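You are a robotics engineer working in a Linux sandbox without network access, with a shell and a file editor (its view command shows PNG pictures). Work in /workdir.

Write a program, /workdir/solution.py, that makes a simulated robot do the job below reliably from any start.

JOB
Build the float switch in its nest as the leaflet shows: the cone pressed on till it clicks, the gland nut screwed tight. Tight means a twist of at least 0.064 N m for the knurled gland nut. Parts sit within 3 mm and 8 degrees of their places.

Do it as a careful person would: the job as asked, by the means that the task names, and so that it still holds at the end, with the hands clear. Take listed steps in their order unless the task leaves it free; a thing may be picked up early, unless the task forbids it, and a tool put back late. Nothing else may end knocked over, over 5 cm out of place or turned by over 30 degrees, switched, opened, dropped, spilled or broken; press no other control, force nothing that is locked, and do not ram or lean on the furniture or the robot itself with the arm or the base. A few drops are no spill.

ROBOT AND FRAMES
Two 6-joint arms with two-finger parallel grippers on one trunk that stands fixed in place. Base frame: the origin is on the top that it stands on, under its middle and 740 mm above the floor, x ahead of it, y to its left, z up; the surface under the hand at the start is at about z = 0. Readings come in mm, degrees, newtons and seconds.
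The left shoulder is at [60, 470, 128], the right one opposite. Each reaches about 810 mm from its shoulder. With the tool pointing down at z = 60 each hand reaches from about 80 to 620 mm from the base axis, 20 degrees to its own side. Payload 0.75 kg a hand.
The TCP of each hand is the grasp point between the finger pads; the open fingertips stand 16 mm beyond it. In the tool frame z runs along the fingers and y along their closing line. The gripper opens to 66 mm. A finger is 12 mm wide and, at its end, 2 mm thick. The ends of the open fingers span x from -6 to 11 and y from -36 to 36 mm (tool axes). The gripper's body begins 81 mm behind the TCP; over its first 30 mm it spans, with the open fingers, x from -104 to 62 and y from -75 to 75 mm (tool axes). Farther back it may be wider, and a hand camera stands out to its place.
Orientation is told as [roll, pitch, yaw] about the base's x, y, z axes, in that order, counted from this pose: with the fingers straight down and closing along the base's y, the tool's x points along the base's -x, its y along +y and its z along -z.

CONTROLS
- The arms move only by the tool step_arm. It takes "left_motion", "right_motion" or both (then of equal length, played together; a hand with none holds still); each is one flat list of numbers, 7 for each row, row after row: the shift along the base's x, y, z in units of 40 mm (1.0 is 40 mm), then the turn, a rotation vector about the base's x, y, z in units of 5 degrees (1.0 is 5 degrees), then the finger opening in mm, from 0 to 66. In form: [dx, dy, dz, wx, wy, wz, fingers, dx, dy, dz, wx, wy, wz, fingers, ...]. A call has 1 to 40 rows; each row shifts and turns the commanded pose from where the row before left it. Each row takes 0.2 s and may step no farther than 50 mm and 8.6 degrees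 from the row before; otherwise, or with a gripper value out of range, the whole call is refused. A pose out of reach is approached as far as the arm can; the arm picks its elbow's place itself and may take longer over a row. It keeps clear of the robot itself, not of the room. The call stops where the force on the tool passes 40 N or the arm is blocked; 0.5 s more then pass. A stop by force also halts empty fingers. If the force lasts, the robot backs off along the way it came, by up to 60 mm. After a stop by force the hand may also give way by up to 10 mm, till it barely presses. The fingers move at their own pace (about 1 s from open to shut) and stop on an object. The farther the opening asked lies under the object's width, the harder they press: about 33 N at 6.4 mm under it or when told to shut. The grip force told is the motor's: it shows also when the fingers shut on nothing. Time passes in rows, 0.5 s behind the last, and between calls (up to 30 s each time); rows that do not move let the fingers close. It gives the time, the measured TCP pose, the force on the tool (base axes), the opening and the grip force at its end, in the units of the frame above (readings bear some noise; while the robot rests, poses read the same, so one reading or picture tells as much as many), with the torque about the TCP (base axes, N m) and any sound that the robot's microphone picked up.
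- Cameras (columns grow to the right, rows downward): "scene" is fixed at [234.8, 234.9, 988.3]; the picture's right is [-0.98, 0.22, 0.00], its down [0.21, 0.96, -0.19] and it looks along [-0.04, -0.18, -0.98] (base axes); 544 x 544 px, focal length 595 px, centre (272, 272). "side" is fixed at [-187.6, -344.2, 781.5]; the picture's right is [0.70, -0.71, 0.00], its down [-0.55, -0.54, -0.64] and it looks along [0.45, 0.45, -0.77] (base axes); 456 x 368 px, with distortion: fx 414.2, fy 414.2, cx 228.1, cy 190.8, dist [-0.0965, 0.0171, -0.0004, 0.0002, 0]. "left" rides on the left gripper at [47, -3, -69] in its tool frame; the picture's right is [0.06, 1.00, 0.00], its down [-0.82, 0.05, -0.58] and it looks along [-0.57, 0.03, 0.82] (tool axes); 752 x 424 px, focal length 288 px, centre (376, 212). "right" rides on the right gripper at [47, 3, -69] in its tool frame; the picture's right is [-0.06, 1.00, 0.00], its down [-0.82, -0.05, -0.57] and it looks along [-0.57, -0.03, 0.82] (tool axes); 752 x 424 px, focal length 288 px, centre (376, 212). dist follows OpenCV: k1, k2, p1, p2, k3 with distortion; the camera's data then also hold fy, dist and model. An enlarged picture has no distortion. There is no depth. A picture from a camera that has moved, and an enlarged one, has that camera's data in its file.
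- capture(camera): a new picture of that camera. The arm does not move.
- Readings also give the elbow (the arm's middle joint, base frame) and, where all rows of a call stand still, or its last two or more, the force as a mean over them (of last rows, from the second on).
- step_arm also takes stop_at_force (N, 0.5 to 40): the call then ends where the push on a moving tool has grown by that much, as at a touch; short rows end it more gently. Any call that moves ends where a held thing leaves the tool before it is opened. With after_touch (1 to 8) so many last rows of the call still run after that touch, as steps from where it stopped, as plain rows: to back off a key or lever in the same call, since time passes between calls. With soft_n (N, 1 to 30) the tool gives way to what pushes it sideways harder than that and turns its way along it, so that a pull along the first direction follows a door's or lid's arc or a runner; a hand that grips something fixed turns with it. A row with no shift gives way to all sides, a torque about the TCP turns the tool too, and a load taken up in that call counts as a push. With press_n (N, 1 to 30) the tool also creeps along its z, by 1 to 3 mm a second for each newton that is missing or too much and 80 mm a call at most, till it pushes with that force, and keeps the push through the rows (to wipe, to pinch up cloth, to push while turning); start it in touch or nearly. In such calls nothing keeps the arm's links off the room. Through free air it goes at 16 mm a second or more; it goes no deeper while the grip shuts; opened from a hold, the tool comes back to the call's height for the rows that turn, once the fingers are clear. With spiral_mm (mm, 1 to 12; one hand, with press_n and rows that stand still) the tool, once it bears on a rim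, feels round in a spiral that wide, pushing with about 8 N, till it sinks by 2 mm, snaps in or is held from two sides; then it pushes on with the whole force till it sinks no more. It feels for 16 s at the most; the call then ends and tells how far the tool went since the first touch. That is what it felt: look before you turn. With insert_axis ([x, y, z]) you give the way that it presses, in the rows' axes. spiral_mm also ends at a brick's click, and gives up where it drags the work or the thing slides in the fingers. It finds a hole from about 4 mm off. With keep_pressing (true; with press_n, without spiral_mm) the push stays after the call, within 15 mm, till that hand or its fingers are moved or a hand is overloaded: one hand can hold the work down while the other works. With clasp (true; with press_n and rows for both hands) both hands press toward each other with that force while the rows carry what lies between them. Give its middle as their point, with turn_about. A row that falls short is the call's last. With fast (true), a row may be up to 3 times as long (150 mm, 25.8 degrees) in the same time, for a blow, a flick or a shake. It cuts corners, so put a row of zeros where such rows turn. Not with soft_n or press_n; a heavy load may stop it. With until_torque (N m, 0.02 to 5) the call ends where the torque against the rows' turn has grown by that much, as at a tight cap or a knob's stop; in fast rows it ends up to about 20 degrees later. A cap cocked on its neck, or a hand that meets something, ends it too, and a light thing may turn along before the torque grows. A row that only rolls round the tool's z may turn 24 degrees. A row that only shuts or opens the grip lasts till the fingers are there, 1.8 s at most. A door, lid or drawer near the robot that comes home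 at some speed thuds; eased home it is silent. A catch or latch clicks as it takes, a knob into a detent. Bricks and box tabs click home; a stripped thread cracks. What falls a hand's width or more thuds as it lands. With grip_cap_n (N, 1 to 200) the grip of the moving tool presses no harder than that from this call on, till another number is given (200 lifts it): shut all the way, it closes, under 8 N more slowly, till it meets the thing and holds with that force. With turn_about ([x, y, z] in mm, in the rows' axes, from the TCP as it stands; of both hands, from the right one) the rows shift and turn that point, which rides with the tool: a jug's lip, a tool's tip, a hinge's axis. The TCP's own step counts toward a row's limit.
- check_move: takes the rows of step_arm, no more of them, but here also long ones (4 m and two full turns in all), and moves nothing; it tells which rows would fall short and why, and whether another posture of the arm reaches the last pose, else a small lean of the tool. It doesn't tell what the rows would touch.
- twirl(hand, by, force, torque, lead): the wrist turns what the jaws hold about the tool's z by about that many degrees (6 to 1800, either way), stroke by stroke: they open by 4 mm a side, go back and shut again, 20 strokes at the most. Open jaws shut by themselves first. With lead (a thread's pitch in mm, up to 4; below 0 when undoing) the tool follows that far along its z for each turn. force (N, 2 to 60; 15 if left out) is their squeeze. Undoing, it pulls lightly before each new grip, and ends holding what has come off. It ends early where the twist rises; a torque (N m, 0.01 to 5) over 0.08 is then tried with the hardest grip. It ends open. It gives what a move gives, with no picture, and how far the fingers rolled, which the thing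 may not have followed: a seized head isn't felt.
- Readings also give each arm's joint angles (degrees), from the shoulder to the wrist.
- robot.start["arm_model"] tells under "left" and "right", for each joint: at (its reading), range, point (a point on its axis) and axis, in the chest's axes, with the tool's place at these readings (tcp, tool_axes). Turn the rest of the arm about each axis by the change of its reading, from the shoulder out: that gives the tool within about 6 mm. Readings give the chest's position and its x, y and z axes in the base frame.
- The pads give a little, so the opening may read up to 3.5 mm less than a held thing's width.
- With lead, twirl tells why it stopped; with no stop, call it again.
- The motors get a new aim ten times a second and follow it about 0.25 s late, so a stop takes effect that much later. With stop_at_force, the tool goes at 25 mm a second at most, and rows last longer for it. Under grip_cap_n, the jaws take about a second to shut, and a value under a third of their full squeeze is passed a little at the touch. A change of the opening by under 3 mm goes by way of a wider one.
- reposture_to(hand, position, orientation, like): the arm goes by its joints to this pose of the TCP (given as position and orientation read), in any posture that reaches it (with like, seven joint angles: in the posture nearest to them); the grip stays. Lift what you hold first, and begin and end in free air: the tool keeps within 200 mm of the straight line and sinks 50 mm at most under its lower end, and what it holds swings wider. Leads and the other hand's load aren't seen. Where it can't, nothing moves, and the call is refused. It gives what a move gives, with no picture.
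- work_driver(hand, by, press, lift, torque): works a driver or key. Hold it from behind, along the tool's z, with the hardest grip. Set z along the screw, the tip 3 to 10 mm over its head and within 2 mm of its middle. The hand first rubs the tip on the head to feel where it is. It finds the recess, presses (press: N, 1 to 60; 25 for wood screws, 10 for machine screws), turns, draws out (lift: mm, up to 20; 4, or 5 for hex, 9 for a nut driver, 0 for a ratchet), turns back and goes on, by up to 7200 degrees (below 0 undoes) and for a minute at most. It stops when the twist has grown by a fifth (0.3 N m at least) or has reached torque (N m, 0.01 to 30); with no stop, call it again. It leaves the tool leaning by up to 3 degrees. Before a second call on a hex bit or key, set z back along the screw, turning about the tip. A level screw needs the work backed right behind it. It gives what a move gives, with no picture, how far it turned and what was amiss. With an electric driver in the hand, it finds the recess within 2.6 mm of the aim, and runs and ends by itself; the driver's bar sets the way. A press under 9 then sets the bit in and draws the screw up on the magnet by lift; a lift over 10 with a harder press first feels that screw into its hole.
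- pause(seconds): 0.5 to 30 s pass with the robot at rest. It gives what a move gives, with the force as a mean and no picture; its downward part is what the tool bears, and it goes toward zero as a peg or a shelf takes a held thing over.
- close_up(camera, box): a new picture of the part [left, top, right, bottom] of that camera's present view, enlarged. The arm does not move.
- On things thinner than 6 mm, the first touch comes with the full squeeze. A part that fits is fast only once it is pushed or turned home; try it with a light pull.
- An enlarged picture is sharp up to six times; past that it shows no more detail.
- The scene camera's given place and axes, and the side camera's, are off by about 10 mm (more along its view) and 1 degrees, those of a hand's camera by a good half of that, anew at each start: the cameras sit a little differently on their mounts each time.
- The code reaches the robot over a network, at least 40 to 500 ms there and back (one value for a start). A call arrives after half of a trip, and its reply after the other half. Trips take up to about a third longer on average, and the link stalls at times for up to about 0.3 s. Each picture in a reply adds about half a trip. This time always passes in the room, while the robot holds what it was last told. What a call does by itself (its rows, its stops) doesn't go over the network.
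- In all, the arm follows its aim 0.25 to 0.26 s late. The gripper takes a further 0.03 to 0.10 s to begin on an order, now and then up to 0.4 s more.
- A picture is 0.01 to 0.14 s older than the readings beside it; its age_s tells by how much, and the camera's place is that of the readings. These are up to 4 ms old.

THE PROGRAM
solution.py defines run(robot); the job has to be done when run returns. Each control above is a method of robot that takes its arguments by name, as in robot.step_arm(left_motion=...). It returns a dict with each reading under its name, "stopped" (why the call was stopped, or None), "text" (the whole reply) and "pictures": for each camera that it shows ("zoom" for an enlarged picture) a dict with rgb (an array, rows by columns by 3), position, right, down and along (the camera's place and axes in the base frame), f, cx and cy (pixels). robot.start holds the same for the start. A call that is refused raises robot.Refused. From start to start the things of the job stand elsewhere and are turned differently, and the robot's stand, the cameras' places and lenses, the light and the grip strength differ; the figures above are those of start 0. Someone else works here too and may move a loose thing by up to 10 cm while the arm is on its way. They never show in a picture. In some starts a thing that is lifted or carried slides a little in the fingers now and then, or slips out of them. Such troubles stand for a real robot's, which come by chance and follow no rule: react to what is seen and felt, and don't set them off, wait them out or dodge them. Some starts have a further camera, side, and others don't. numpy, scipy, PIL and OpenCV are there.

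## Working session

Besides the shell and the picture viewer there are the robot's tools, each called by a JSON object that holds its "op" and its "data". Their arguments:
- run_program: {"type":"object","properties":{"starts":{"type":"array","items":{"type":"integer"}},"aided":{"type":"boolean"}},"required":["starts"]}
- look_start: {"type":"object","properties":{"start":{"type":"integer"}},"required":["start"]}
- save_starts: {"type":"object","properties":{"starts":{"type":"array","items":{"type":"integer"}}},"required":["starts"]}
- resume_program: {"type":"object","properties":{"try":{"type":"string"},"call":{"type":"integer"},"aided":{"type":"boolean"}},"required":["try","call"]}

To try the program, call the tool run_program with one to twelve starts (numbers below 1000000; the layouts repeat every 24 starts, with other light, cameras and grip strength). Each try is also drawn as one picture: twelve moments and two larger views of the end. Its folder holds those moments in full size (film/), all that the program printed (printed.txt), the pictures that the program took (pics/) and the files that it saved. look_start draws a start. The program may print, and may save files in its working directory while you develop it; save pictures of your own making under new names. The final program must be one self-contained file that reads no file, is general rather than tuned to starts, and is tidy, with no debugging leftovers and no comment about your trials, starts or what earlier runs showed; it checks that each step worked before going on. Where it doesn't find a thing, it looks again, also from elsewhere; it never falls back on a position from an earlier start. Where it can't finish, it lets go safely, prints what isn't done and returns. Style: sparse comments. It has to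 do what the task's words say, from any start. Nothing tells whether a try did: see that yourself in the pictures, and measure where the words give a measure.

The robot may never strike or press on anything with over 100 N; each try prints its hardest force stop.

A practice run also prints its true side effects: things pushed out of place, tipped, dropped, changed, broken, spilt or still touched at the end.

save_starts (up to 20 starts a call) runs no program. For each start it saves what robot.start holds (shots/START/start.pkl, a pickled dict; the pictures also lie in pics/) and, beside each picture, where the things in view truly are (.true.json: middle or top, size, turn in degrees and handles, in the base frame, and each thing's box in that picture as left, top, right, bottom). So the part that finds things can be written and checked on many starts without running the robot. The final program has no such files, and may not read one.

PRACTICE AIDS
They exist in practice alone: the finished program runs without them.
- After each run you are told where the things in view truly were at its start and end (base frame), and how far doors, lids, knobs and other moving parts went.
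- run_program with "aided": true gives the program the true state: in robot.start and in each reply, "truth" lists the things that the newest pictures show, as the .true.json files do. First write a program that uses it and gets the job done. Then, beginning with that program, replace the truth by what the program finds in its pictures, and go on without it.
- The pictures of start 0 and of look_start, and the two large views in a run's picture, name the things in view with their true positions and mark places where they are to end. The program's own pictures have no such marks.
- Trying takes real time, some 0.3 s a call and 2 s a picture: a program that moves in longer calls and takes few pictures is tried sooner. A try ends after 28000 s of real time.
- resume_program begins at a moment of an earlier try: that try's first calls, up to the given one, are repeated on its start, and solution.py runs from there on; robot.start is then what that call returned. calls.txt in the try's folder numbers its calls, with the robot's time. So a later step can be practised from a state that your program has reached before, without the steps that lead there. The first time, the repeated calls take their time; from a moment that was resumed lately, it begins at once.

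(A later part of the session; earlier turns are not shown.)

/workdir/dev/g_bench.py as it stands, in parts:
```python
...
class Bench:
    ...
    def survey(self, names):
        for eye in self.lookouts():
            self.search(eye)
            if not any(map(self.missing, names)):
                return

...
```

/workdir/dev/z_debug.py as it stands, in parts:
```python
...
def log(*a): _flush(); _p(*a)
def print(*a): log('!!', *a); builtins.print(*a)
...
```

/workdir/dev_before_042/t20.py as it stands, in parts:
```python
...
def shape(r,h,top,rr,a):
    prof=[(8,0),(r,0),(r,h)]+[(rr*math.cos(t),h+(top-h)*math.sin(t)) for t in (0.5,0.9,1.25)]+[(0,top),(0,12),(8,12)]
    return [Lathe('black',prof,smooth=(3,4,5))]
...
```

{"op": "run_program", "data": {"starts": [400,401,402,403,404,405,406,407,408,409,410,411]}}

```text
start 400: the program ran to its end; ended at 647 s after 401 calls; force stops 0; side effects: none; picture: runs/047_start400/film.png
truly, at the start (base frame, mm): float cup middle [155.0, -76.0, 25.0], turned -41.0 degrees; ball guide middle [-36.0, -226.0, 25.0], turned 136.0 degrees; steel ball middle [40.0, -91.0, 10.0], turned -3.0 degrees; microswitch carrier middle [183.0, -301.0, 13.0], turned -25.0 degrees; float gasket middle [74.0, 219.0, 4.0], turned 102.0 degrees; float cone middle [135.0, 309.0, 30.0], turned 11.0 degrees; knurled gland nut middle [20.0, 141.0, 11.0], turned 65.0 degrees; ball rest middle [150.0, -220.0, 6.0], turned 90.0 degrees
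truly, at the end (base frame, mm): float cup middle [100.0, 20.0, 33.0], turned 158.0 degrees; ball guide middle [100.0, 20.0, 36.0], turned -103.0 degrees; steel ball middle [100.0, 21.0, 21.0], turned -29.0 degrees; microswitch carrier middle [100.0, 20.0, 66.0], turned 95.0 degrees; float gasket middle [99.0, 20.0, 46.0], turned -68.0 degrees; float cone middle [100.0, 20.0, 80.0], turned 160.0 degrees; knurled gland nut middle [100.0, 20.0, 111.0], turned -120.0 degrees; ball rest middle [150.0, -220.0, 6.0], turned 90.0 degrees

start 401: the program ran to its end; ended at 201 s after 106 calls; force stops 0; side effects: none; picture: runs/047_start401/film.png
truly, at the start (base frame, mm): float cup middle [69.0, -173.0, 25.0], turned -7.0 degrees; ball guide middle [-72.0, -262.0, 25.0], turned 162.0 degrees; steel ball middle [170.0, -220.0, 10.0], turned 122.0 degrees; microswitch carrier middle [53.0, -293.0, 13.0], turned 158.0 degrees; float gasket middle [198.0, 250.0, 4.0], turned 50.0 degrees; float cone middle [15.0, 198.0, 30.0], turned 57.0 degrees; knurled gland nut middle [172.0, 143.0, 11.0], turned -127.0 degrees; ball rest middle [150.0, -320.0, 6.0], turned 90.0 degrees
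truly, at the end (base frame, mm): float cup middle [99.0, -80.0, 33.0], turned -68.0 degrees; ball guide middle [-72.0, -262.0, 25.0], turned 162.0 degrees; steel ball middle [170.0, -220.0, 10.0], turned 122.0 degrees; microswitch carrier middle [53.0, -293.0, 13.0], turned 158.0 degrees; float gasket middle [198.0, 250.0, 4.0], turned 50.0 degrees; float cone middle [15.0, 198.0, 30.0], turned 57.0 degrees; knurled gland nut middle [172.0, 143.0, 11.0], turned -127.0 degrees; ball rest middle [150.0, -320.0, 6.0], turned 90.0 degrees
Mishap: the fallen guide isn't where it was. Trying again.
Mishap: the fallen guide isn't where it was. Trying again.
Mishap: the fallen guide isn't where it was. Trying again.
Mishap: the right hand doesn't get to its place. Trying again.
Mishap: no hand gets at the fallen guide. Trying again.
Giving up: no hand gets at the fallen guide. Not done: fitting the ball guide, fitting the steel ball, fitting the microswitch carrier, fitting the gasket, fitting the cone, fitting the gland nut, tightening the gland nut.

start 402: the program ran to its end; ended at 664 s after 355 calls; force stops 0; side effects: none; picture: runs/047_start402/film.png
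truly, at the start (base frame, mm): float cup middle [244.0, -20.0, 25.0], turned -177.0 degrees; ball guide middle [96.0, -155.0, 25.0], turned -39.0 degrees; steel ball middle [334.0, -233.0, 10.0], turned -161.0 degrees; microswitch carrier middle [175.0, -115.0, 13.0], turned -137.0 degrees; float gasket middle [92.0, 92.0, 4.0], turned 58.0 degrees; float cone middle [66.0, 285.0, 30.0], turned -119.0 degrees; knurled gland nut middle [235.0, 176.0, 11.0], turned -27.0 degrees; ball rest middle [150.0, -270.0, 6.0], turned 90.0 degrees
truly, at the end (base frame, mm): float cup middle [100.0, -30.0, 33.0], turned 19.0 degrees; ball guide middle [99.0, -30.0, 36.0], turned 98.0 degrees; steel ball middle [99.0, -30.0, 21.0], turned 54.0 degrees; microswitch carrier middle [99.0, -30.0, 66.0], turned 112.0 degrees; float gasket middle [99.0, -30.0, 46.0], turned -173.0 degrees; float cone middle [100.0, -30.0, 80.0], turned 62.0 degrees; knurled gland nut middle [100.0, -30.0, 111.0], turned 130.0 degrees; ball rest middle [150.0, -270.0, 6.0], turned 90.0 degrees

start 403: the program ran to its end; ended at 491 s after 305 calls; force stops 0; side effects: none; picture: runs/047_start403/film.png
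truly, at the start (base frame, mm): float cup middle [153.0, 262.0, 25.0], turned 130.0 degrees; ball guide middle [377.0, 226.0, 25.0], turned 151.0 degrees; steel ball middle [259.0, 285.0, 10.0], turned 78.0 degrees; microswitch carrier middle [195.0, 408.0, 13.0], turned -179.0 degrees; float gasket middle [74.0, 185.0, 4.0], turned 58.0 degrees; float cone middle [-24.0, 121.0, 30.0], turned -90.0 degrees; knurled gland nut middle [53.0, 84.0, 11.0], turned -19.0 degrees; ball rest middle [332.0, 403.0, 6.0], turned -135.0 degrees
truly, at the end (base frame, mm): float cup middle [198.0, 198.0, 33.0], turned 117.0 degrees; ball guide middle [197.0, 198.0, 36.0], turned 110.0 degrees; steel ball middle [198.0, 198.0, 21.0], turned 46.0 degrees; microswitch carrier middle [198.0, 198.0, 66.0], turned 46.0 degrees; float gasket middle [197.0, 198.0, 46.0], turned 65.0 degrees; float cone middle [198.0, 198.0, 80.0], turned -64.0 degrees; knurled gland nut middle [198.0, 198.0, 111.0], turned -3.0 degrees; ball rest middle [332.0, 403.0, 6.0], turned -135.0 degrees

start 404: the program ran to its end; ended at 748 s after 381 calls; force stops 0; side effects: none; picture: runs/047_start404/film.png
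truly, at the start (base frame, mm): float cup middle [400.0, 392.0, 25.0], turned -139.0 degrees; ball guide middle [208.0, 226.0, 25.0], turned -116.0 degrees; steel ball middle [384.0, 135.0, 10.0], turned 48.0 degrees; microswitch carrier middle [380.0, 200.0, 13.0], turned 28.0 degrees; float gasket middle [58.0, 108.0, 4.0], turned -97.0 degrees; float cone middle [-107.0, -45.0, 30.0], turned 77.0 degrees; knurled gland nut middle [126.0, 34.0, 11.0], turned -170.0 degrees; ball rest middle [332.0, 332.0, 6.0], turned -135.0 degrees; leaflet middle [293.0, -134.0, 133.0], turned -143.0 degrees
truly, at the end (base frame, mm): float cup middle [198.0, 127.0, 33.0], turned 152.0 degrees; ball guide middle [197.0, 127.0, 36.0], turned -135.0 degrees; microswitch carrier middle [197.0, 127.0, 66.0], turned -130.0 degrees; float gasket middle [198.0, 127.0, 46.0], turned -80.0 degrees; float cone middle [198.0, 127.0, 80.0], turned 48.0 degrees; knurled gland nut middle [198.0, 127.0, 111.0], turned -169.0 degrees; ball rest middle [332.0, 332.0, 6.0], turned -135.0 degrees; leaflet middle [293.0, -134.0, 133.0], turned -143.0 degrees

start 405: the program ran to its end; ended at 644 s after 381 calls; force stops 0; side effects: none; picture: runs/047_start405/film.png
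truly, at the start (base frame, mm): float cup middle [91.0, -166.0, 25.0], turned 92.0 degrees; ball guide middle [-34.0, -211.0, 25.0], turned 118.0 degrees; steel ball middle [22.0, -219.0, 10.0], turned -19.0 degrees; microswitch carrier middle [233.0, -183.0, 13.0], turned 164.0 degrees; float gasket middle [215.0, 35.0, 4.0], turned -77.0 degrees; float cone middle [20.0, 190.0, 30.0], turned -136.0 degrees; knurled gland nut middle [155.0, 125.0, 11.0], turned 105.0 degrees; ball rest middle [150.0, -270.0, 6.0], turned 90.0 degrees
truly, at the end (base frame, mm): float cup middle [100.0, -30.0, 33.0], turned 28.0 degrees; ball guide middle [100.0, -30.0, 36.0], turned 98.0 degrees; steel ball middle [100.0, -30.0, 21.0], turned -74.0 degrees; microswitch carrier middle [100.0, -30.0, 66.0], turned 90.0 degrees; float gasket middle [100.0, -30.0, 46.0], turned -92.0 degrees; float cone middle [100.0, -30.0, 80.0], turned -163.0 degrees; knurled gland nut middle [100.0, -30.0, 111.0], turned 58.0 degrees; ball rest middle [150.0, -270.0, 6.0], turned 90.0 degrees

start 406: the program ran to its end; ended at 723 s after 378 calls; force stops 0; side effects: none; picture: runs/047_start406/film.png
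truly, at the start (base frame, mm): float cup middle [6.0, -110.0, 25.0], turned -127.0 degrees; ball guide middle [-67.0, -146.0, 25.0], turned -96.0 degrees; steel ball middle [14.0, -201.0, 10.0], turned 5.0 degrees; microswitch carrier middle [-174.0, -160.0, 13.0], turned 14.0 degrees; float gasket middle [318.0, -38.0, 4.0], turned 56.0 degrees; float cone middle [419.0, 65.0, 30.0], turned 79.0 degrees; knurled gland nut middle [172.0, 222.0, 11.0], turned -7.0 degrees
truly, at the end (base frame, mm): float cup middle [85.0, -56.0, 33.0], turned 73.0 degrees; ball guide middle [84.0, -56.0, 36.0], turned -96.0 degrees; steel ball middle [85.0, -56.0, 21.0], turned 92.0 degrees; microswitch carrier middle [84.0, -55.0, 66.0], turned -85.0 degrees; float gasket middle [84.0, -56.0, 46.0], turned -67.0 degrees; float cone middle [85.0, -56.0, 80.0], turned -146.0 degrees; knurled gland nut middle [85.0, -56.0, 111.0], turned -165.0 degrees

start 407: the program ran to its end; ended at 497 s after 321 calls; force stops 0; side effects: none; picture: runs/047_start407/film.png
truly, at the start (base frame, mm): float cup middle [110.0, -56.0, 25.0], turned 130.0 degrees; ball guide middle [161.0, 285.0, 25.0], turned -83.0 degrees; steel ball middle [192.0, -115.0, 10.0], turned -170.0 degrees; microswitch carrier middle [281.0, 21.0, 13.0], turned 50.0 degrees; float gasket middle [118.0, 161.0, 4.0], turned 167.0 degrees; float cone middle [264.0, 357.0, 30.0], turned 177.0 degrees; knurled gland nut middle [218.0, 149.0, 11.0], turned 64.0 degrees; ball rest middle [200.0, -170.0, 6.0], turned 90.0 degrees
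truly, at the end (base frame, mm): float cup middle [149.0, 70.0, 33.0], turned 127.0 degrees; ball guide middle [149.0, 70.0, 36.0], turned -114.0 degrees; steel ball middle [150.0, 70.0, 21.0], turned 178.0 degrees; microswitch carrier middle [149.0, 70.0, 66.0], turned 91.0 degrees; float gasket middle [150.0, 70.0, 46.0], turned 154.0 degrees; float cone middle [149.0, 70.0, 80.0], turned 113.0 degrees; knurled gland nut middle [149.0, 70.0, 111.0], turned 39.0 degrees; ball rest middle [200.0, -170.0, 6.0], turned 90.0 degrees

start 408: the program ran to its end; ended at 670 s after 395 calls; force stops 0; side effects: none; picture: runs/047_start408/film.png
truly, at the start (base frame, mm): float cup middle [230.0, -70.0, 25.0], turned -125.0 degrees; ball guide middle [137.0, 66.0, 25.0], turned 42.0 degrees; steel ball middle [304.0, -17.0, 10.0], turned 100.0 degrees; microswitch carrier middle [237.0, -256.0, 13.0], turned -131.0 degrees; float gasket middle [90.0, 181.0, 4.0], turned -6.0 degrees; float cone middle [-107.0, 162.0, 30.0], turned 99.0 degrees; knurled gland nut middle [98.0, -134.0, 11.0], turned -139.0 degrees; ball rest middle [332.0, -191.0, 6.0], turned 135.0 degrees; leaflet middle [-70.0, -174.0, 133.0], turned 134.0 degrees
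truly, at the end (base frame, mm): float cup middle [127.0, -57.0, 33.0], turned -134.0 degrees; ball guide middle [127.0, -57.0, 36.0], turned 24.0 degrees; steel ball middle [127.0, -57.0, 21.0], turned 169.0 degrees; microswitch carrier middle [127.0, -56.0, 66.0], turned 131.0 degrees; float gasket middle [127.0, -57.0, 46.0], turned -25.0 degrees; float cone middle [127.0, -57.0, 80.0], turned 110.0 degrees; knurled gland nut middle [127.0, -57.0, 111.0], turned -40.0 degrees; ball rest middle [332.0, -191.0, 6.0], turned 135.0 degrees

start 409: the program ran to its end; ended at 604 s after 402 calls; force stops 0; side effects: none; picture: runs/047_start409/film.png
truly, at the start (base frame, mm): float cup middle [312.0, -120.0, 25.0], turned -115.0 degrees; ball guide middle [218.0, -295.0, 25.0], turned -90.0 degrees; steel ball middle [87.0, -127.0, 10.0], turned -94.0 degrees; microswitch carrier middle [39.0, -233.0, 13.0], turned 100.0 degrees; float gasket middle [124.0, 298.0, 4.0], turned 115.0 degrees; float cone middle [166.0, 113.0, 30.0], turned -84.0 degrees; knurled gland nut middle [100.0, 93.0, 11.0], turned -48.0 degrees; ball rest middle [150.0, -270.0, 6.0], turned 90.0 degrees
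truly, at the end (base frame, mm): float cup middle [100.0, -30.0, 33.0], turned -73.0 degrees; ball guide middle [100.0, -30.0, 36.0], turned -74.0 degrees; steel ball middle [100.0, -30.0, 21.0], turned -160.0 degrees; microswitch carrier middle [100.0, -30.0, 66.0], turned -93.0 degrees; float gasket middle [101.0, -30.0, 46.0], turned 145.0 degrees; float cone middle [100.0, -30.0, 80.0], turned -111.0 degrees; knurled gland nut middle [100.0, -30.0, 111.0], turned -44.0 degrees; ball rest middle [150.0, -270.0, 6.0], turned 90.0 degrees
Mishap: the cup isn't where it was. Trying again.

start 410: the program ran to its end; ended at 513 s after 288 calls; force stops 0; side effects: none; picture: runs/047_start410/film.png
truly, at the start (base frame, mm): float cup middle [253.0, 269.0, 25.0], turned 128.0 degrees; ball guide middle [229.0, 423.0, 25.0], turned -123.0 degrees; steel ball middle [212.0, 292.0, 10.0], turned -10.0 degrees; microswitch carrier middle [273.0, 378.0, 13.0], turned -13.0 degrees; float gasket middle [130.0, 229.0, 4.0], turned 150.0 degrees; float cone middle [6.0, 195.0, 30.0], turned -67.0 degrees; knurled gland nut middle [103.0, 4.0, 11.0], turned -49.0 degrees; leaflet middle [362.0, -52.0, 133.0], turned -149.0 degrees; ball rest middle [332.0, 332.0, 6.0], turned -135.0 degrees
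truly, at the end (base frame, mm): float cup middle [198.0, 127.0, 33.0], turned 114.0 degrees; ball guide middle [198.0, 127.0, 36.0], turned -167.0 degrees; steel ball middle [198.0, 128.0, 21.0], turned -30.0 degrees; microswitch carrier middle [198.0, 128.0, 66.0], turned -112.0 degrees; float gasket middle [199.0, 127.0, 56.0], turned 161.0 degrees; float cone middle [6.0, 195.0, 30.0], turned -67.0 degrees; knurled gland nut middle [103.0, 4.0, 11.0], turned -49.0 degrees; ball rest middle [332.0, 332.0, 6.0], turned -135.0 degrees
Mishap: the gasket doesn't sit in its place. Trying again.
Mishap: the gasket hangs askew on the neck. Trying again.
Mishap: the gasket hangs askew on the neck. Trying again.
Mishap: the gasket hangs askew on the neck. Trying again.
Mishap: the gasket hangs askew on the neck. Trying again.
Giving up: the gasket hangs askew on the neck. Not done: fitting the gasket, fitting the cone, fitting the gland nut, tightening the gland nut.

start 411: the program ran to its end; ended at 111 s after 66 calls; force stops 0; side effects: none; picture: runs/047_start411/film.png
truly, at the start (base frame, mm): float cup middle [302.0, -41.0, 25.0], turned -41.0 degrees; ball guide middle [52.0, 68.0, 25.0], turned -141.0 degrees; steel ball middle [192.0, -138.0, 10.0], turned 13.0 degrees; microswitch carrier middle [77.0, -122.0, 13.0], turned 26.0 degrees; float gasket middle [218.0, 134.0, 4.0], turned 45.0 degrees; float cone middle [411.0, 210.0, 30.0], turned -15.0 degrees; knurled gland nut middle [134.0, -75.0, 11.0], turned 2.0 degrees; ball rest middle [21.0, -191.0, 6.0], turned 45.0 degrees
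truly, at the end (base frame, mm): float cup middle [155.0, 14.0, 33.0], turned -21.0 degrees; ball guide middle [52.0, 68.0, 25.0], turned -141.0 degrees; steel ball middle [192.0, -138.0, 10.0], turned 13.0 degrees; microswitch carrier middle [77.0, -122.0, 13.0], turned 26.0 degrees; float gasket middle [218.0, 134.0, 4.0], turned 45.0 degrees; float cone middle [411.0, 210.0, 30.0], turned -15.0 degrees; knurled gland nut middle [134.0, -75.0, 11.0], turned 2.0 degrees; leaflet middle [-87.0, 202.0, 133.0], turned 48.0 degrees
Mishap: no hand gets at the fallen guide. Trying again.
Mishap: no hand gets at the fallen guide. Trying again.
Mishap: no hand gets at the fallen guide. Trying again.
Mishap: no hand gets at the fallen guide. Trying again.
Mishap: no hand gets at the fallen guide. Trying again.
Giving up: no hand gets at the fallen guide. Not done: fitting the ball guide, fitting the steel ball, fitting the microswitch carrier, fitting the gasket, fitting the cone, fitting the gland nut, tightening the gland nut.
```

```bash
cd /workdir; grep -n "guide" runs/047_start401/log.txt | cut -c1-200 | head -40; echo ------; grep -n "guide" runs/047_start411/log.txt | cut -c1-200 | head -12
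```

```text
10:   [6] guide sup 0.12 n 39 loc 0.48 at [ 551.81 -426.51    0.65] tilt [0.01 0.01] yaw 0
11:   [6] fallen guide sup 0.26 n 103 loc 0.75 at [ 549.77 -439.79   -0.31] tilt [0.01 0.04] yaw 91
16:survey((nest, cup, guide, ball, carrier, gasket, cone, nut)) -> None {'nest': [100.0, -79.0, 0.0], 'cone': [12.0, 198.0, 0.0], 'cup': [69.0, -173.0, 0.0], 'carrier': [55.0, -292.0, 0.0], 'fallen gu
80:== (guide) #63 t113
82:   [30] fallen guide sup 0.36 n 76 loc 0.45 at [ 566.24 -413.39   -0.19] tilt [0.05 0.  ] yaw 180
84:   [31] fallen guide sup 0.13 n 194 loc 0.40 at [ 570.32 -402.07    0.74] tilt [-0.06  0.01] yaw 179
85:stand_up() FAILED the fallen guide isn't where it was #69 t124
86:pick(guide) FAILED the fallen guide isn't where it was #69 t124
87:add(guide) FAILED the fallen guide isn't where it was #69 t124
88:!! Mishap: the fallen guide isn't where it was. Trying again.
91:== (guide) #71 t129
93:   [32] guide sup 0.13 n 39 loc 0.49 at [ 551.22 -427.7     0.76] tilt [0.02 0.01] yaw 0
94:   [32] fallen guide sup 0.27 n 101 loc 0.75 at [ 549.15 -441.65    0.01] tilt [ 0.01 -0.  ] yaw 91
95:survey((guide)) -> None {'nest': [99.0, -79.0, 0.0], 'cone': [13.0, 198.0, 0.0], 'carrier': [54.0, -292.0, 0.0], 'rest': [151.0, -318.0, 0.0], 'nut': [170.0, 145.0, 0.0], 'gasket': [195.0, 252.0, 0
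97:   [33] fallen guide sup 0.30 n 85 loc 0.45 at [ 565.72 -412.74    0.02] tilt [-0.05 -0.  ] yaw -180
98:stand_up() FAILED the fallen guide isn't where it was #76 t142
99:pick(guide) FAILED the fallen guide isn't where it was #76 t142
100:add(guide) FAILED the fallen guide isn't where it was #76 t142
101:!! Mishap: the fallen guide isn't where it was. Trying again.
104:== (guide) #78 t147
106:   [34] guide sup 0.12 n 39 loc 0.49 at [ 551.18 -428.01    0.86] tilt [0. 0.] yaw 0
107:   [34] fallen guide sup 0.27 n 101 loc 0.75 at [ 549.18 -441.25   -0.11] tilt [0.01 0.  ] yaw 91
108:survey((guide)) -> None {'nest': [99.0, -79.0, 0.0], 'cone': [13.0, 198.0, 0.0], 'carrier': [54.0, -292.0, 0.0], 'rest': [151.0, -318.0, 0.0], 'nut': [170.0, 145.0, 0.0], 'gasket': [195.0, 252.0, 
110:   [35] fallen guide sup 0.33 n 83 loc 0.45 at [ 565.79 -412.07   -0.05] tilt [-0.08  0.  ] yaw -180
111:stand_up() FAILED the fallen guide isn't where it was #83 t156
112:pick(guide) FAILED the fallen guide isn't where it was #83 t156
113:add(guide) FAILED the fallen guide isn't where it was #83 t156
114:!! Mishap: the fallen guide isn't where it was. Trying again.
117:== (guide) #85 t161
119:   [36] guide sup 0.13 n 39 loc 0.49 at [ 551.24 -427.87    0.81] tilt [0.02 0.01] yaw 0
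120:   [36] fallen guide sup 0.27 n 101 loc 0.75 at [ 549.21 -440.87   -0.24] tilt [0.01 0.01] yaw 91
121:survey((guide)) -> None {'nest': [99.0, -79.0, 0.0], 'cone': [13.0, 198.0, 0.0], 'carrier': [54.0, -292.0, 0.0], 'rest': [151.0, -318.0, 0.0], 'nut': [170.0, 145.0, 0.0], 'gasket': [195.0, 252.0, 
123:   [37] fallen guide sup 0.36 n 82 loc 0.46 at [ 565.95 -412.35   -0.23] tilt [-0.1  0. ] yaw -179
135:pick(guide) FAILED the right hand doesn't get to its place #99 t187
136:add(guide) FAILED the right hand doesn't get to its place #99 t187
140:== (guide) #101 t192
141:stand_up() FAILED no hand gets at the fallen guide #101 t192
142:pick(guide) FAILED no hand gets at the fallen guide #101 t192
143:add(guide) FAILED no hand gets at the fallen guide #101 t192
144:!! Mishap: no hand gets at the fallen guide. Trying again.
------
10:   [6] guide sup 0.15 n 36 loc 0.47 at [-252.94 -483.45    3.21] tilt [-0.03 -0.03] yaw -0
11:   [6] fallen guide sup 0.34 n 63 loc 0.66 at [-246.56 -484.39    0.49] tilt [-0. -0.] yaw 135
16:survey((nest, cup, guide, ball, carrier, gasket, cone, nut)) -> None {'nest': [156.0, 14.0, 0.0], 'cone': [413.0, 210.0, 0.0], 'cup': [303.0, -41.0, 0.0], 'carrier': [77.0, -122.0, 0.0], 'fallen gu
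79:== (guide) #58 t97
80:stand_up() FAILED no hand gets at the fallen guide #58 t97
81:pick(guide) FAILED no hand gets at the fallen guide #58 t97
82:add(guide) FAILED no hand gets at the fallen guide #58 t97
83:!! Mishap: no hand gets at the fallen guide. Trying again.
86:== (guide) #60 t101
87:stand_up() FAILED no hand gets at the fallen guide #60 t101
88:pick(guide) FAILED no hand gets at the fallen guide #60 t101
89:add(guide) FAILED no hand gets at the fallen guide #60 t101
```

```bash
cd /workdir; awk '/== \(gasket\)/{f=1} f' runs/047_start410/log.txt | cut -c1-210 | head -90
```

```text
== (gasket) #134 t222
choose(gasket, [128.98 229.03   0.  ], True) -> ((left, 2.62, 0.00), 63.01)  #134(+0) t222
travel(left, [127.68 229.78  78.  ]) -> None miss [ 1.11 -1.2  -3.36 -0.36  0.38 -0.04] stance [ -74.41  248.15   81.36 -135.55    0.15] #135(+1) t227
   [49] gasket sup 0.48 n 360 loc 0.82 at [129.69 229.89  -1.38] tilt [-0.1  -0.16] yaw -3
settle([128.43 230.12  29.76], 2.00) -> None miss [ 1.17 -0.65 -0.22] [ 0.21 -0.    0.07] #137(+1) t229
   [50] gasket sup 0.44 n 486 loc 0.85 at [129.76 229.54  -0.37] tilt [ 0.12 -0.18] yaw -3
settle([128.47 230.19  27.66], 1.20) -> None miss [ 0.77 -0.21  0.68] [-0.33 -0.1  -0.04] #139(+1) t231
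settle([128.47 230.19  17.66], 0.90) -> None miss [-0.15  0.74 -0.24] [-0.18 -0.1   0.05] #141(+1) t233
set_fingers(0) -> None gap 58.8 sq 21.6 F [-2.3  5.7 -0.2] z 18.0 #142(+1) t235
grasp(left, gasket, [129.77 229.44  -0.34], 25) -> None  #143(+2) t236
pick(gasket) -> True gap 58.8 offsets [ 2.08  0.74  0.58 -4.    0.42 -0.38] #143(+9) t236
== (left) #143 t236
travel(left, [199.54 128.24 121.34]) -> None miss [-2.41 -2.88  2.36 -0.63 -0.01  0.09] stance [ -67.26  367.45  118.98 -139.97   -0.47] #144(+1) t241
   [51] gasket sup 0.55 n 495 loc 0.00 at [ 0.33  0.64 18.26] tilt [-0.53  0.9 ] yaw -27
   [51] cup sup 0.80 n 272 loc 0.00 at [199.34 127.76   8.47] tilt [-0.21  0.08] yaw 59
landmark(left, ., gasket, [199.97 128.05  42.2 ]) -> [199.16 127.83  42.6 ]  #145(+0) t241
settle([199.37 128.71 121.74], 1.50, [ 0.32  0.65 18.35], 4) -> None miss [-0.81  1.03  0.19] [ 0.06  0.09 -0.24] #146(+1) t242
settle([199.37 128.71  80.24], 1.00, [ 0.32  0.65 18.35], 2) -> None miss [ 0.63  0.71 -0.6 ] [ 0.35  0.11 -0.03] #148(+2) t245
   [52] gasket sup 0.56 n 491 loc 0.00 at [ 0.32  0.64 18.45] tilt [0.07 1.04] yaw -27
   [52] cup sup 0.80 n 304 loc 0.00 at [199.57 127.64   8.59] tilt [-0.29  0.09] yaw 59
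landmark(left, ., gasket, [199.16 127.83  42.6 ]) -> [199.31 127.72  42.7 ]  #149(+0) t245
settle([199.45 128.74  80.43], 0.45, [ 0.32  0.64 18.45], 2.50) -> None miss [-0.19 -0.14  1.77] [-0.28 -0.21 -0.25] #153(+4) t250
line_up(left, [199.16 127.83  42.6 ]) -> [199.31 127.72  42.7 ] gap 58.8 F [ 0.9 -1.8  4.4] foot [199.5  127.86  60.22] tilt [ 0.21 -0.28] #153(+8) t250
   [53] gasket sup 0.55 n 287 loc 0.00 at [ 0.29  0.65 18.8 ] tilt [0.59 1.17] yaw -27
insert(left, [199.31 127.72  42.7 ]) -> True gap 58.8 F [-0.6  2.7  3.2] foot [199.78 127.24  56.51] tilt [ 0.73 -0.87] #156(+3) t253
set_fingers(64.50) -> None gap 64.8 sq 0.0 F [-2.   5.9  0. ] z 72.9 #157(+1) t254
travel(left, [179.19 140.05 120.  ]) -> None miss [-1.65  0.92 -0.92 -0.12  0.33 -0.35] stance [ -69.92  352.28  120.92 -139.73    0.22] #159(+1) t259
   [54] cup sup 0.81 n 351 loc 0.00 at [199.69 127.48   8.2 ] tilt [-0.18  0.08] yaw 59
landmark(left, ., gasket, [199.97 128.05  42.2 ]) -> [199.53 127.55  42.37]  #160(+0) t259
   [55] gasket sup 0.54 n 328 loc 0.00 at [199.45 127.77  51.46] tilt [7.6  3.17] yaw 60
travel(left, [223.97 128.05 120.  ]) -> None miss [ 1.84 -1.84  0.18  0.56  0.41  0.23] stance [-64.5  376.82 119.82  64.27  -0.41] #161(+1) t268
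   [56] cup sup 0.75 n 379 loc 0.00 at [200.68 127.8    8.26] tilt [-0.04  0.07] yaw 59
landmark(left, ., gasket, [199.97 128.05  42.2 ]) -> [200.65 127.86  42.42]  #162(+0) t268
   [57] gasket sup 0.63 n 348 loc 0.00 at [200.48 127.88  52.29] tilt [10.68 -3.15] yaw 60
travel(left, [199.97 152.05 120.  ]) -> None miss [ 0.55  1.4   0.08 -0.5   0.09 -0.13] stance [-66.4  348.5  119.92 156.53  -0.5 ] #163(+1) t273
   [58] cup sup 0.77 n 368 loc 0.00 at [200.17 128.19   7.99] tilt [-0.16  0.15] yaw 59
landmark(left, ., gasket, [199.97 128.05  42.2 ]) -> [200.03 128.32  42.2 ]  #164(+0) t273
   [59] gasket sup 0.59 n 302 loc 0.00 at [200.03 128.83  50.91] tilt [7.25 0.91] yaw 60
inspect(left, gasket) -> False  #164(+6) t273
fit_in(left) FAILED the gasket doesn't sit in its place #164 t273
add(gasket) FAILED the gasket doesn't sit in its place #164 t273
!! Mishap: the gasket doesn't sit in its place. Trying again.
set_fingers(66) -> None gap 64.8 sq 0.0 F [ 3.1 -4.3 -1.9] z 120.0 #165(+1) t274
back_off() -> None  #166(+2) t276
== (gasket) #166 t276
travel(left, [199.97 129.55 110.2 ]) -> None miss [-1.68 -1.32 -0.19 -0.27  0.09 -0.3 ] stance [-67.32 367.56 110.39 157.61  -0.27] #167(+1) t280
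   [60] cup sup 0.74 n 303 loc 0.00 at [199.92 128.15   8.14] tilt [-0.12  0.22] yaw 59
landmark(left, ., gasket, [199.97 128.05  42.2 ]) -> [199.81 128.35  42.32]  #168(+0) t280
settle([199.81 129.85  83.32], 1.00) -> None miss [-0.13 -0.43 -0.4 ] [ 0.37  0.22 -0.36] #169(+1) t282
   [61] cup sup 0.74 n 265 loc 0.00 at [199.79 128.27   8.41] tilt [-0.08  0.17] yaw 59
landmark(left, ., gasket, [199.81 128.35  42.32]) -> [199.71 128.41  42.55]  #170(+0) t282
settle([199.71 129.91  83.55], 0.50) -> None miss [-0.23 -0.22 -0.39] [ 0.42  0.15 -0.33] #170(+0) t282
travel(left, [199.97 152.05 120.  ]) -> None miss [-1.08 -0.9  -1.55 -0.06 -0.1  -0.04] stance [-66.   347.06 121.55 156.04  -0.06] #180(+1) t299
   [62] cup sup 0.66 n 341 loc 0.00 at [199.31 129.07   8.  ] tilt [-0.12  0.15] yaw 59
landmark(left, ., gasket, [199.97 128.05  42.2 ]) -> [199.2 129.2  42.2]  #181(+0) t299
   [63] gasket sup 0.62 n 319 loc 0.00 at [199.42 129.59  49.91] tilt [ 7.6  -1.06] yaw 60
travel(left, [223.97 128.05 120.  ]) -> None miss [ 1.67  0.17  1.81  0.34  0.21 -0.07] stance [-64.61 378.71 118.19  64.68  -0.21] #182(+1) t305
   [64] cup sup 0.69 n 371 loc 0.00 at [200.31 128.98   8.5 ] tilt [-0.04  0.06] yaw 59
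landmark(left, ., gasket, [199.97 128.05  42.2 ]) -> [200.27 129.04  42.62]  #183(+0) t305
   [65] gasket sup 0.61 n 385 loc 0.00 at [200.48 128.95  52.16] tilt [14.49 -5.77] yaw 60
travel(left, [184.55 146.43 120.  ]) -> None miss [ 0.11 -0.36 -0.9  -0.34 -0.38 -0.2 ] stance [ -68.93  346.37  120.9  -160.87   -0.5 ] #185(+2) t315
   [66] cup sup 0.71 n 312 loc 0.00 at [199.3  128.71   8.11] tilt [-0.17  0.09] yaw 59
landmark(left, ., gasket, [199.97 128.05  42.2 ]) -> [199.16 128.78  42.29]  #186(+0) t315
   [67] gasket sup 0.61 n 294 loc 0.00 at [199.32 128.79  51.07] tilt [8.52 1.56] yaw 60
inspect(left, gasket) -> False  #186(+7) t315
add(gasket) FAILED the gasket hangs askew on the neck #186 t315
!! Mishap: the gasket hangs askew on the neck. Trying again.
set_fingers(63.90) -> None gap 64.0 sq 0.0 F [ 0.8 -2.7  3.9] z 119.9 #187(+1) t317
back_off() -> None  #188(+2) t319
== (gasket) #188 t319
travel(left, [200.23 126.57 110.2 ]) -> None miss [-0.41 -2.09  1.04  0.79 -0.34 -0.19] stance [-67.59 369.22 109.16 -12.22  -0.72] #189(+1) t326
   [68] cup sup 0.66 n 267 loc 0.00 at [199.9  127.86   8.66] tilt [-0.03 -0.03] yaw 59
landmark(left, ., gasket, [199.97 128.05  42.2 ]) -> [199.87 127.83  42.76]  #190(+0) t326
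settle([200.13 126.35  83.76], 1.00) -> None miss [-0.1   0.66  1.16] [-0.15  0.03 -0.13] #192(+2) t329
   [69] cup sup 0.63 n 247 loc 0.00 at [200.13 127.95   8.58] tilt [-0.02 -0.05] yaw 59
landmark(left, ., gasket, [199.87 127.83  42.76]) -> [200.11 127.91  42.7 ]  #193(+0) t329
settle([200.37 126.43  83.7 ], 0.50) -> None miss [ 0.48 -0.05  1.6 ] [-0.35  0.   -0.13] #194(+1) t331
travel(left, [204.14 104.41 120.  ]) -> None miss [-1.02 -0.77  1.16 -0.18 -0.29 -0.21] stance [-68.29 392.68 118.84 -11.5    0.23] #202(+1) t345
   [70] cup sup 0.67 n 344 loc 0.00 at [200.16 127.56   8.44] tilt [-0.04 -0.01] yaw 59
landmark(left, ., gasket, [199.97 128.05  42.2 ]) -> [200.13 127.56  42.57]  #203(+0) t345
   [71] gasket sup 0.51 n 335 loc 0.00 at [200.36 127.36  51.8 ] tilt [13.92 -6.13] yaw 64
travel(left, [222.53 136.26 120.  ]) -> None miss [ 0.2  -0.35 -1.94 -0.17  0.71  0.08] stance [-64.03 370.86 121.94  83.94  -0.73] #204(+1) t351
   [72] cup sup 0.68 n 318 loc 0.00 at [199.87 128.82   7.97] tilt [-0.03  0.1 ] yaw 59
landmark(left, ., gasket, [199.97 128.05  42.2 ]) -> [199.85 128.91  42.17]  #205(+0) t351
   [73] gasket sup 0.65 n 307 loc 0.00 at [199.95 128.8   51.85] tilt [14.43 -5.75] yaw 60
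travel(left, [184.55 146.43 120.  ]) -> None miss [ 0.22 -0.55 -0.72 -0.42 -0.45 -0.3 ] stance [ -68.93  346.15  120.72 -160.77   -0.61] #207(+2) t362
   [74] cup sup 0.72 n 311 loc 0.00 at [199.33 128.33   8.07] tilt [-0.16  0.08] yaw 59
landmark(left, ., gasket, [199.97 128.05  42.2 ]) -> [199.18 128.4   42.26]  #208(+0) t362
   [75] gasket sup 0.61 n 292 loc 0.00 at [199.32 128.45  51.06] tilt [8.24 1.79] yaw 60
inspect(left, gasket) -> False  #208(+7) t362
```

```bash
cd /workdir; cat dev/vs.py; python3 - <<'E'
import cv2, numpy as np, glob
def L(p,w): 
    im=cv2.imread(p); return cv2.resize(im,(w,int(im.shape[0]*w/im.shape[1])))
a=sorted(glob.glob('runs/047_start401/pics/*scene*.png'))[0]; b=sorted(glob.glob('runs/047_start411/pics/*scene*.png'))[0]
print(a,b)
row1=np.hstack([L(a,544),L(b,544)])
row2=np.hstack([L('runs/047_start401/v006.jpg',544),L('runs/047_start411/v006.jpg',544)])
cv2.imwrite('pics/a.png',np.vstack([row1,row2]))
E
```

```text
import sys,glob,cv2
sys.path.insert(0,'/workdir/dev')
from u import *
d=glob.glob(f'/workdir/runs/{sys.argv[1]}')[-1] if '*' in sys.argv[1] else '/workdir/runs/'+sys.argv[1]
sel=[]
for a in sys.argv[2].split(','):
    sel+=list(range(int(a.split('-')[0]),int(a.split('-')[-1])+1))
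ims=[cv2.imread(f'{d}/v{k:03d}.jpg') for k in sel if os.path.exists(f'{d}/v{k:03d}.jpg')]
sheet(ims,int(sys.argv[3]) if len(sys.argv)>3 else 4,int(sys.argv[4]) if len(sys.argv)>4 else 376,'/workdir/pics/a.png')
runs/047_start401/pics/000_scene.png runs/047_start411/pics/000_scene.png
```

View /workdir/pics/a.png

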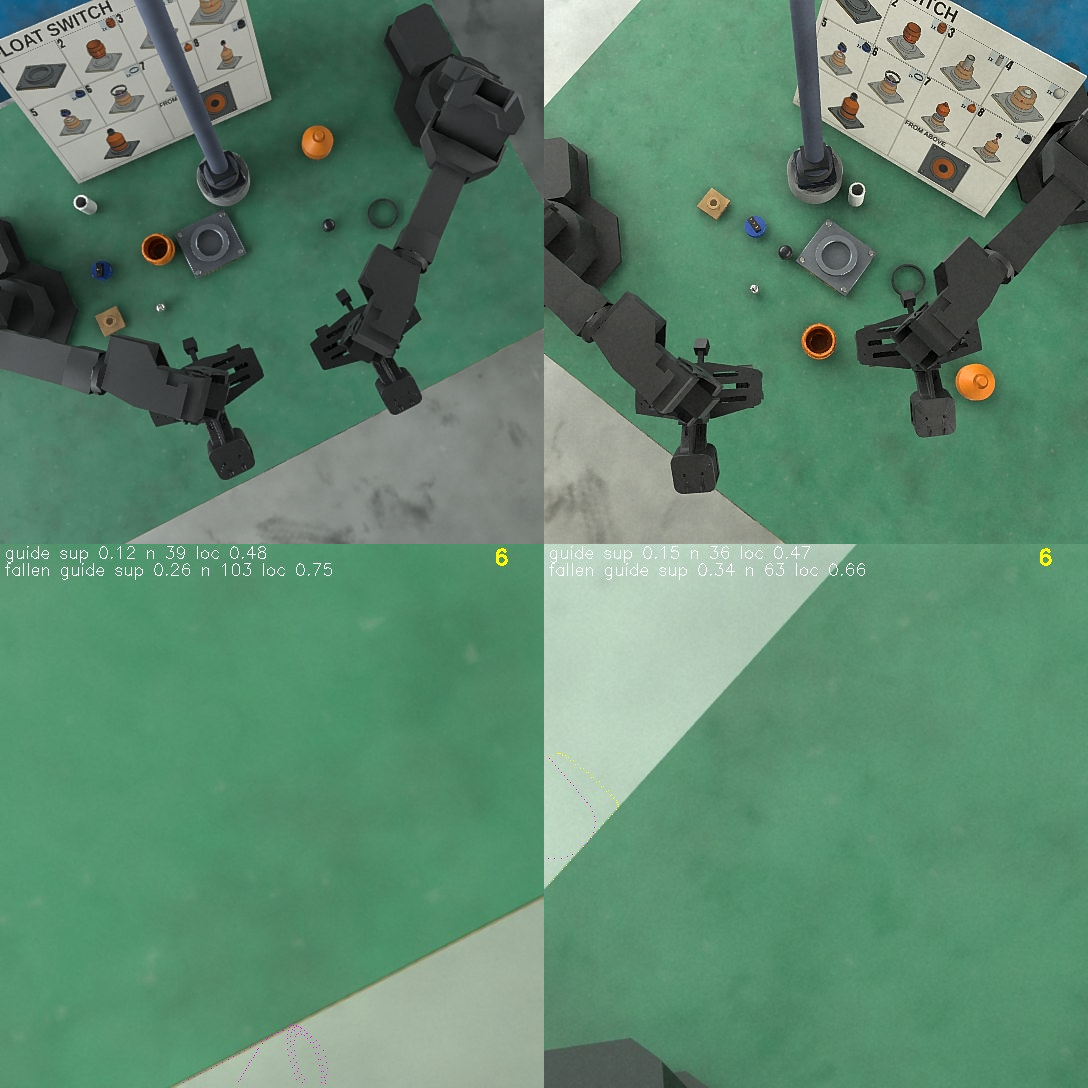

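```bash
cd /workdir; cat > dev/sups.py <<'E'
import re,glob,sys,ast,collections
true=collections.defaultdict(list); false=collections.defaultdict(list)
for f in sorted(sum([glob.glob(f'/workdir/runs/{p}*/log.txt') for p in sys.argv[1:]],[])):
    rows=[]
    for l in open(f):
        m=re.match(r'\s+\[(\d+)\] ([\w ]+?) sup ([\d.]+) n (\d+) loc ([-\d.]+) at \[(.*?)\]',l)
        if m: rows.append((m[2],float(m[3]),int(m[4]),float(m[5]),[float(v) for v in m[6].split()],m[1]))
        if l.startswith('survey(') and '{' in l:
            d=ast.literal_eval(l[l.index('{'):l.index('}')+1]); break
    else: continue
    for n,s,c,loc,p,k in rows:
        if n=='mast': continue
        ok=n in d and abs(d[n][0]-p[0])<25 and abs(d[n][1]-p[1])<25 and n!='fallen guide'
        (true if ok else false)[n].append((s,loc,c,f.split('/')[-2][-7:]+'/'+k))
for n in dict.fromkeys([*true,*false]):
    t=sorted(true[n]); fl=sorted(false[n],reverse=True)
    print(n,len(t),'TRUE low',t[:4],'med',t[len(t)//2][:2] if t else ''); print('     FALSE',len(fl),fl[:5])
E
python3 dev/sups.py 039 041 044 046 047
```

```text
nest 58 TRUE low [(0.33, 0.56, 450, '_start6/4'), (0.57, 0.92, 593, 'tart408/2'), (0.61, 0.57, 559, '_start8/4'), (0.61, 0.7, 459, 'start49/4')] med (0.77, 0.57)
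     FALSE 0 []
cup 59 TRUE low [(0.68, 0.91, 568, 'start13/5'), (0.69, 0.97, 587, '_start6/6'), (0.7, 0.98, 593, 'tart302/4'), (0.71, 0.87, 652, 'start16/6')] med (0.75, 0.95)
     FALSE 62 [(0.29, 0.91, 643, 'start62/3'), (0.29, 0.91, 641, 'start62/5'), (0.28, 0.91, 538, 'start51/5'), (0.28, 0.91, 538, 'start51/5'), (0.28, 0.91, 531, 'start65/3')]
cone 62 TRUE low [(0.37, 0.3, 231, 'tart404/4'), (0.37, 0.31, 230, 'tart404/13'), (0.37, 0.31, 231, 'tart404/11'), (0.37, 0.31, 231, 'tart404/12')] med (0.84, 0.96)
     FALSE 59 [(0.66, 0.97, 196, 'tart402/4'), (0.6, 0.96, 240, 'start67/4'), (0.59, 0.96, 236, 'tart411/4'), (0.58, 0.97, 244, 'tart307/4'), (0.58, 0.96, 231, 'tart404/3')]
carrier 58 TRUE low [(0.64, 0.52, 155, 'start55/7'), (0.64, 0.54, 136, 'start52/7'), (0.64, 0.68, 158, 'start59/7'), (0.64, 0.69, 158, 'start59/7')] med (0.74, 0.61)
     FALSE 0 []
guide 56 TRUE low [(0.66, 0.68, 196, 'start13/9'), (0.71, 0.55, 228, 'start22/8'), (0.71, 0.59, 200, 'start51/8'), (0.71, 0.59, 200, 'start51/8')] med (0.79, 0.69)
     FALSE 12 [(0.19, 0.51, 37, 'start55/9'), (0.15, 0.47, 36, 'tart411/6'), (0.14, 0.43, 30, 'start52/8'), (0.12, 0.48, 39, 'tart401/6'), (0.11, 0.46, 166, 'tart406/6')]
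rest 58 TRUE low [(0.48, 0.65, 156, 'start65/7'), (0.5, 0.65, 150, 'tart401/7'), (0.54, 0.66, 177, 'start62/9'), (0.54, 0.67, 177, 'start62/7')] med (0.6, 0.92)
     FALSE 0 []
nut 58 TRUE low [(0.27, 0.65, 64, 'start68/10'), (0.29, 0.62, 113, 'tart410/8'), (0.29, 0.65, 72, 'tart404/8'), (0.3, 0.67, 87, 'start62/10')] med (0.37, 0.8)
     FALSE 6 [(0.17, 0.5, 88, 'start13/12'), (0.15, 0.53, 71, 'start13/11'), (0.14, 0.51, 64, 'start49/10'), (0.12, 0.34, 79, 'start49/11'), (0.09, 0.48, 73, 'start51/10')]
gasket 58 TRUE low [(0.36, 0.45, 309, 'start13/14'), (0.39, 0.6, 324, 'start69/9'), (0.39, 0.66, 269, 'tart402/9'), (0.4, 0.55, 225, 'start21/11')] med (0.49, 0.77)
     FALSE 0 []
ball 57 TRUE low [(0.39, 0.72, 39, 'tart410/10'), (0.44, 0.83, 31, 'start10/12'), (0.44, 0.83, 31, 'start10/12'), (0.44, 0.86, 30, 'start72/10')] med (0.57, 0.87)
     FALSE 3 [(0.22, 0.53, 28, 'start50/14'), (0.17, 0.52, 29, 'start50/12'), (0.17, 0.51, 29, 'start50/13')]
fingers 0 TRUE low [] med 
     FALSE 68 [(0.96, 0.0, 161, 'start53/2'), (0.96, 0.0, 161, 'start53/2'), (0.96, 0.0, 156, 'start50/2'), (0.95, 0.0, 158, 'start53/3'), (0.95, 0.0, 158, 'start53/3')]
fallen guide 0 TRUE low [] med 
     FALSE 39 [(0.39, 0.27, 188, 'tart406/7'), (0.36, 0.38, 164, 'tart305/6'), (0.34, 0.66, 63, 'tart411/6'), (0.34, 0.38, 195, 'start69/6'), (0.33, 0.31, 161, 'tart402/6')]
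```

```bash
cd /workdir; python3 dev/vs.py 047_start410 53,55,57,59,61,65 3 560
```

```text
(no output)
```

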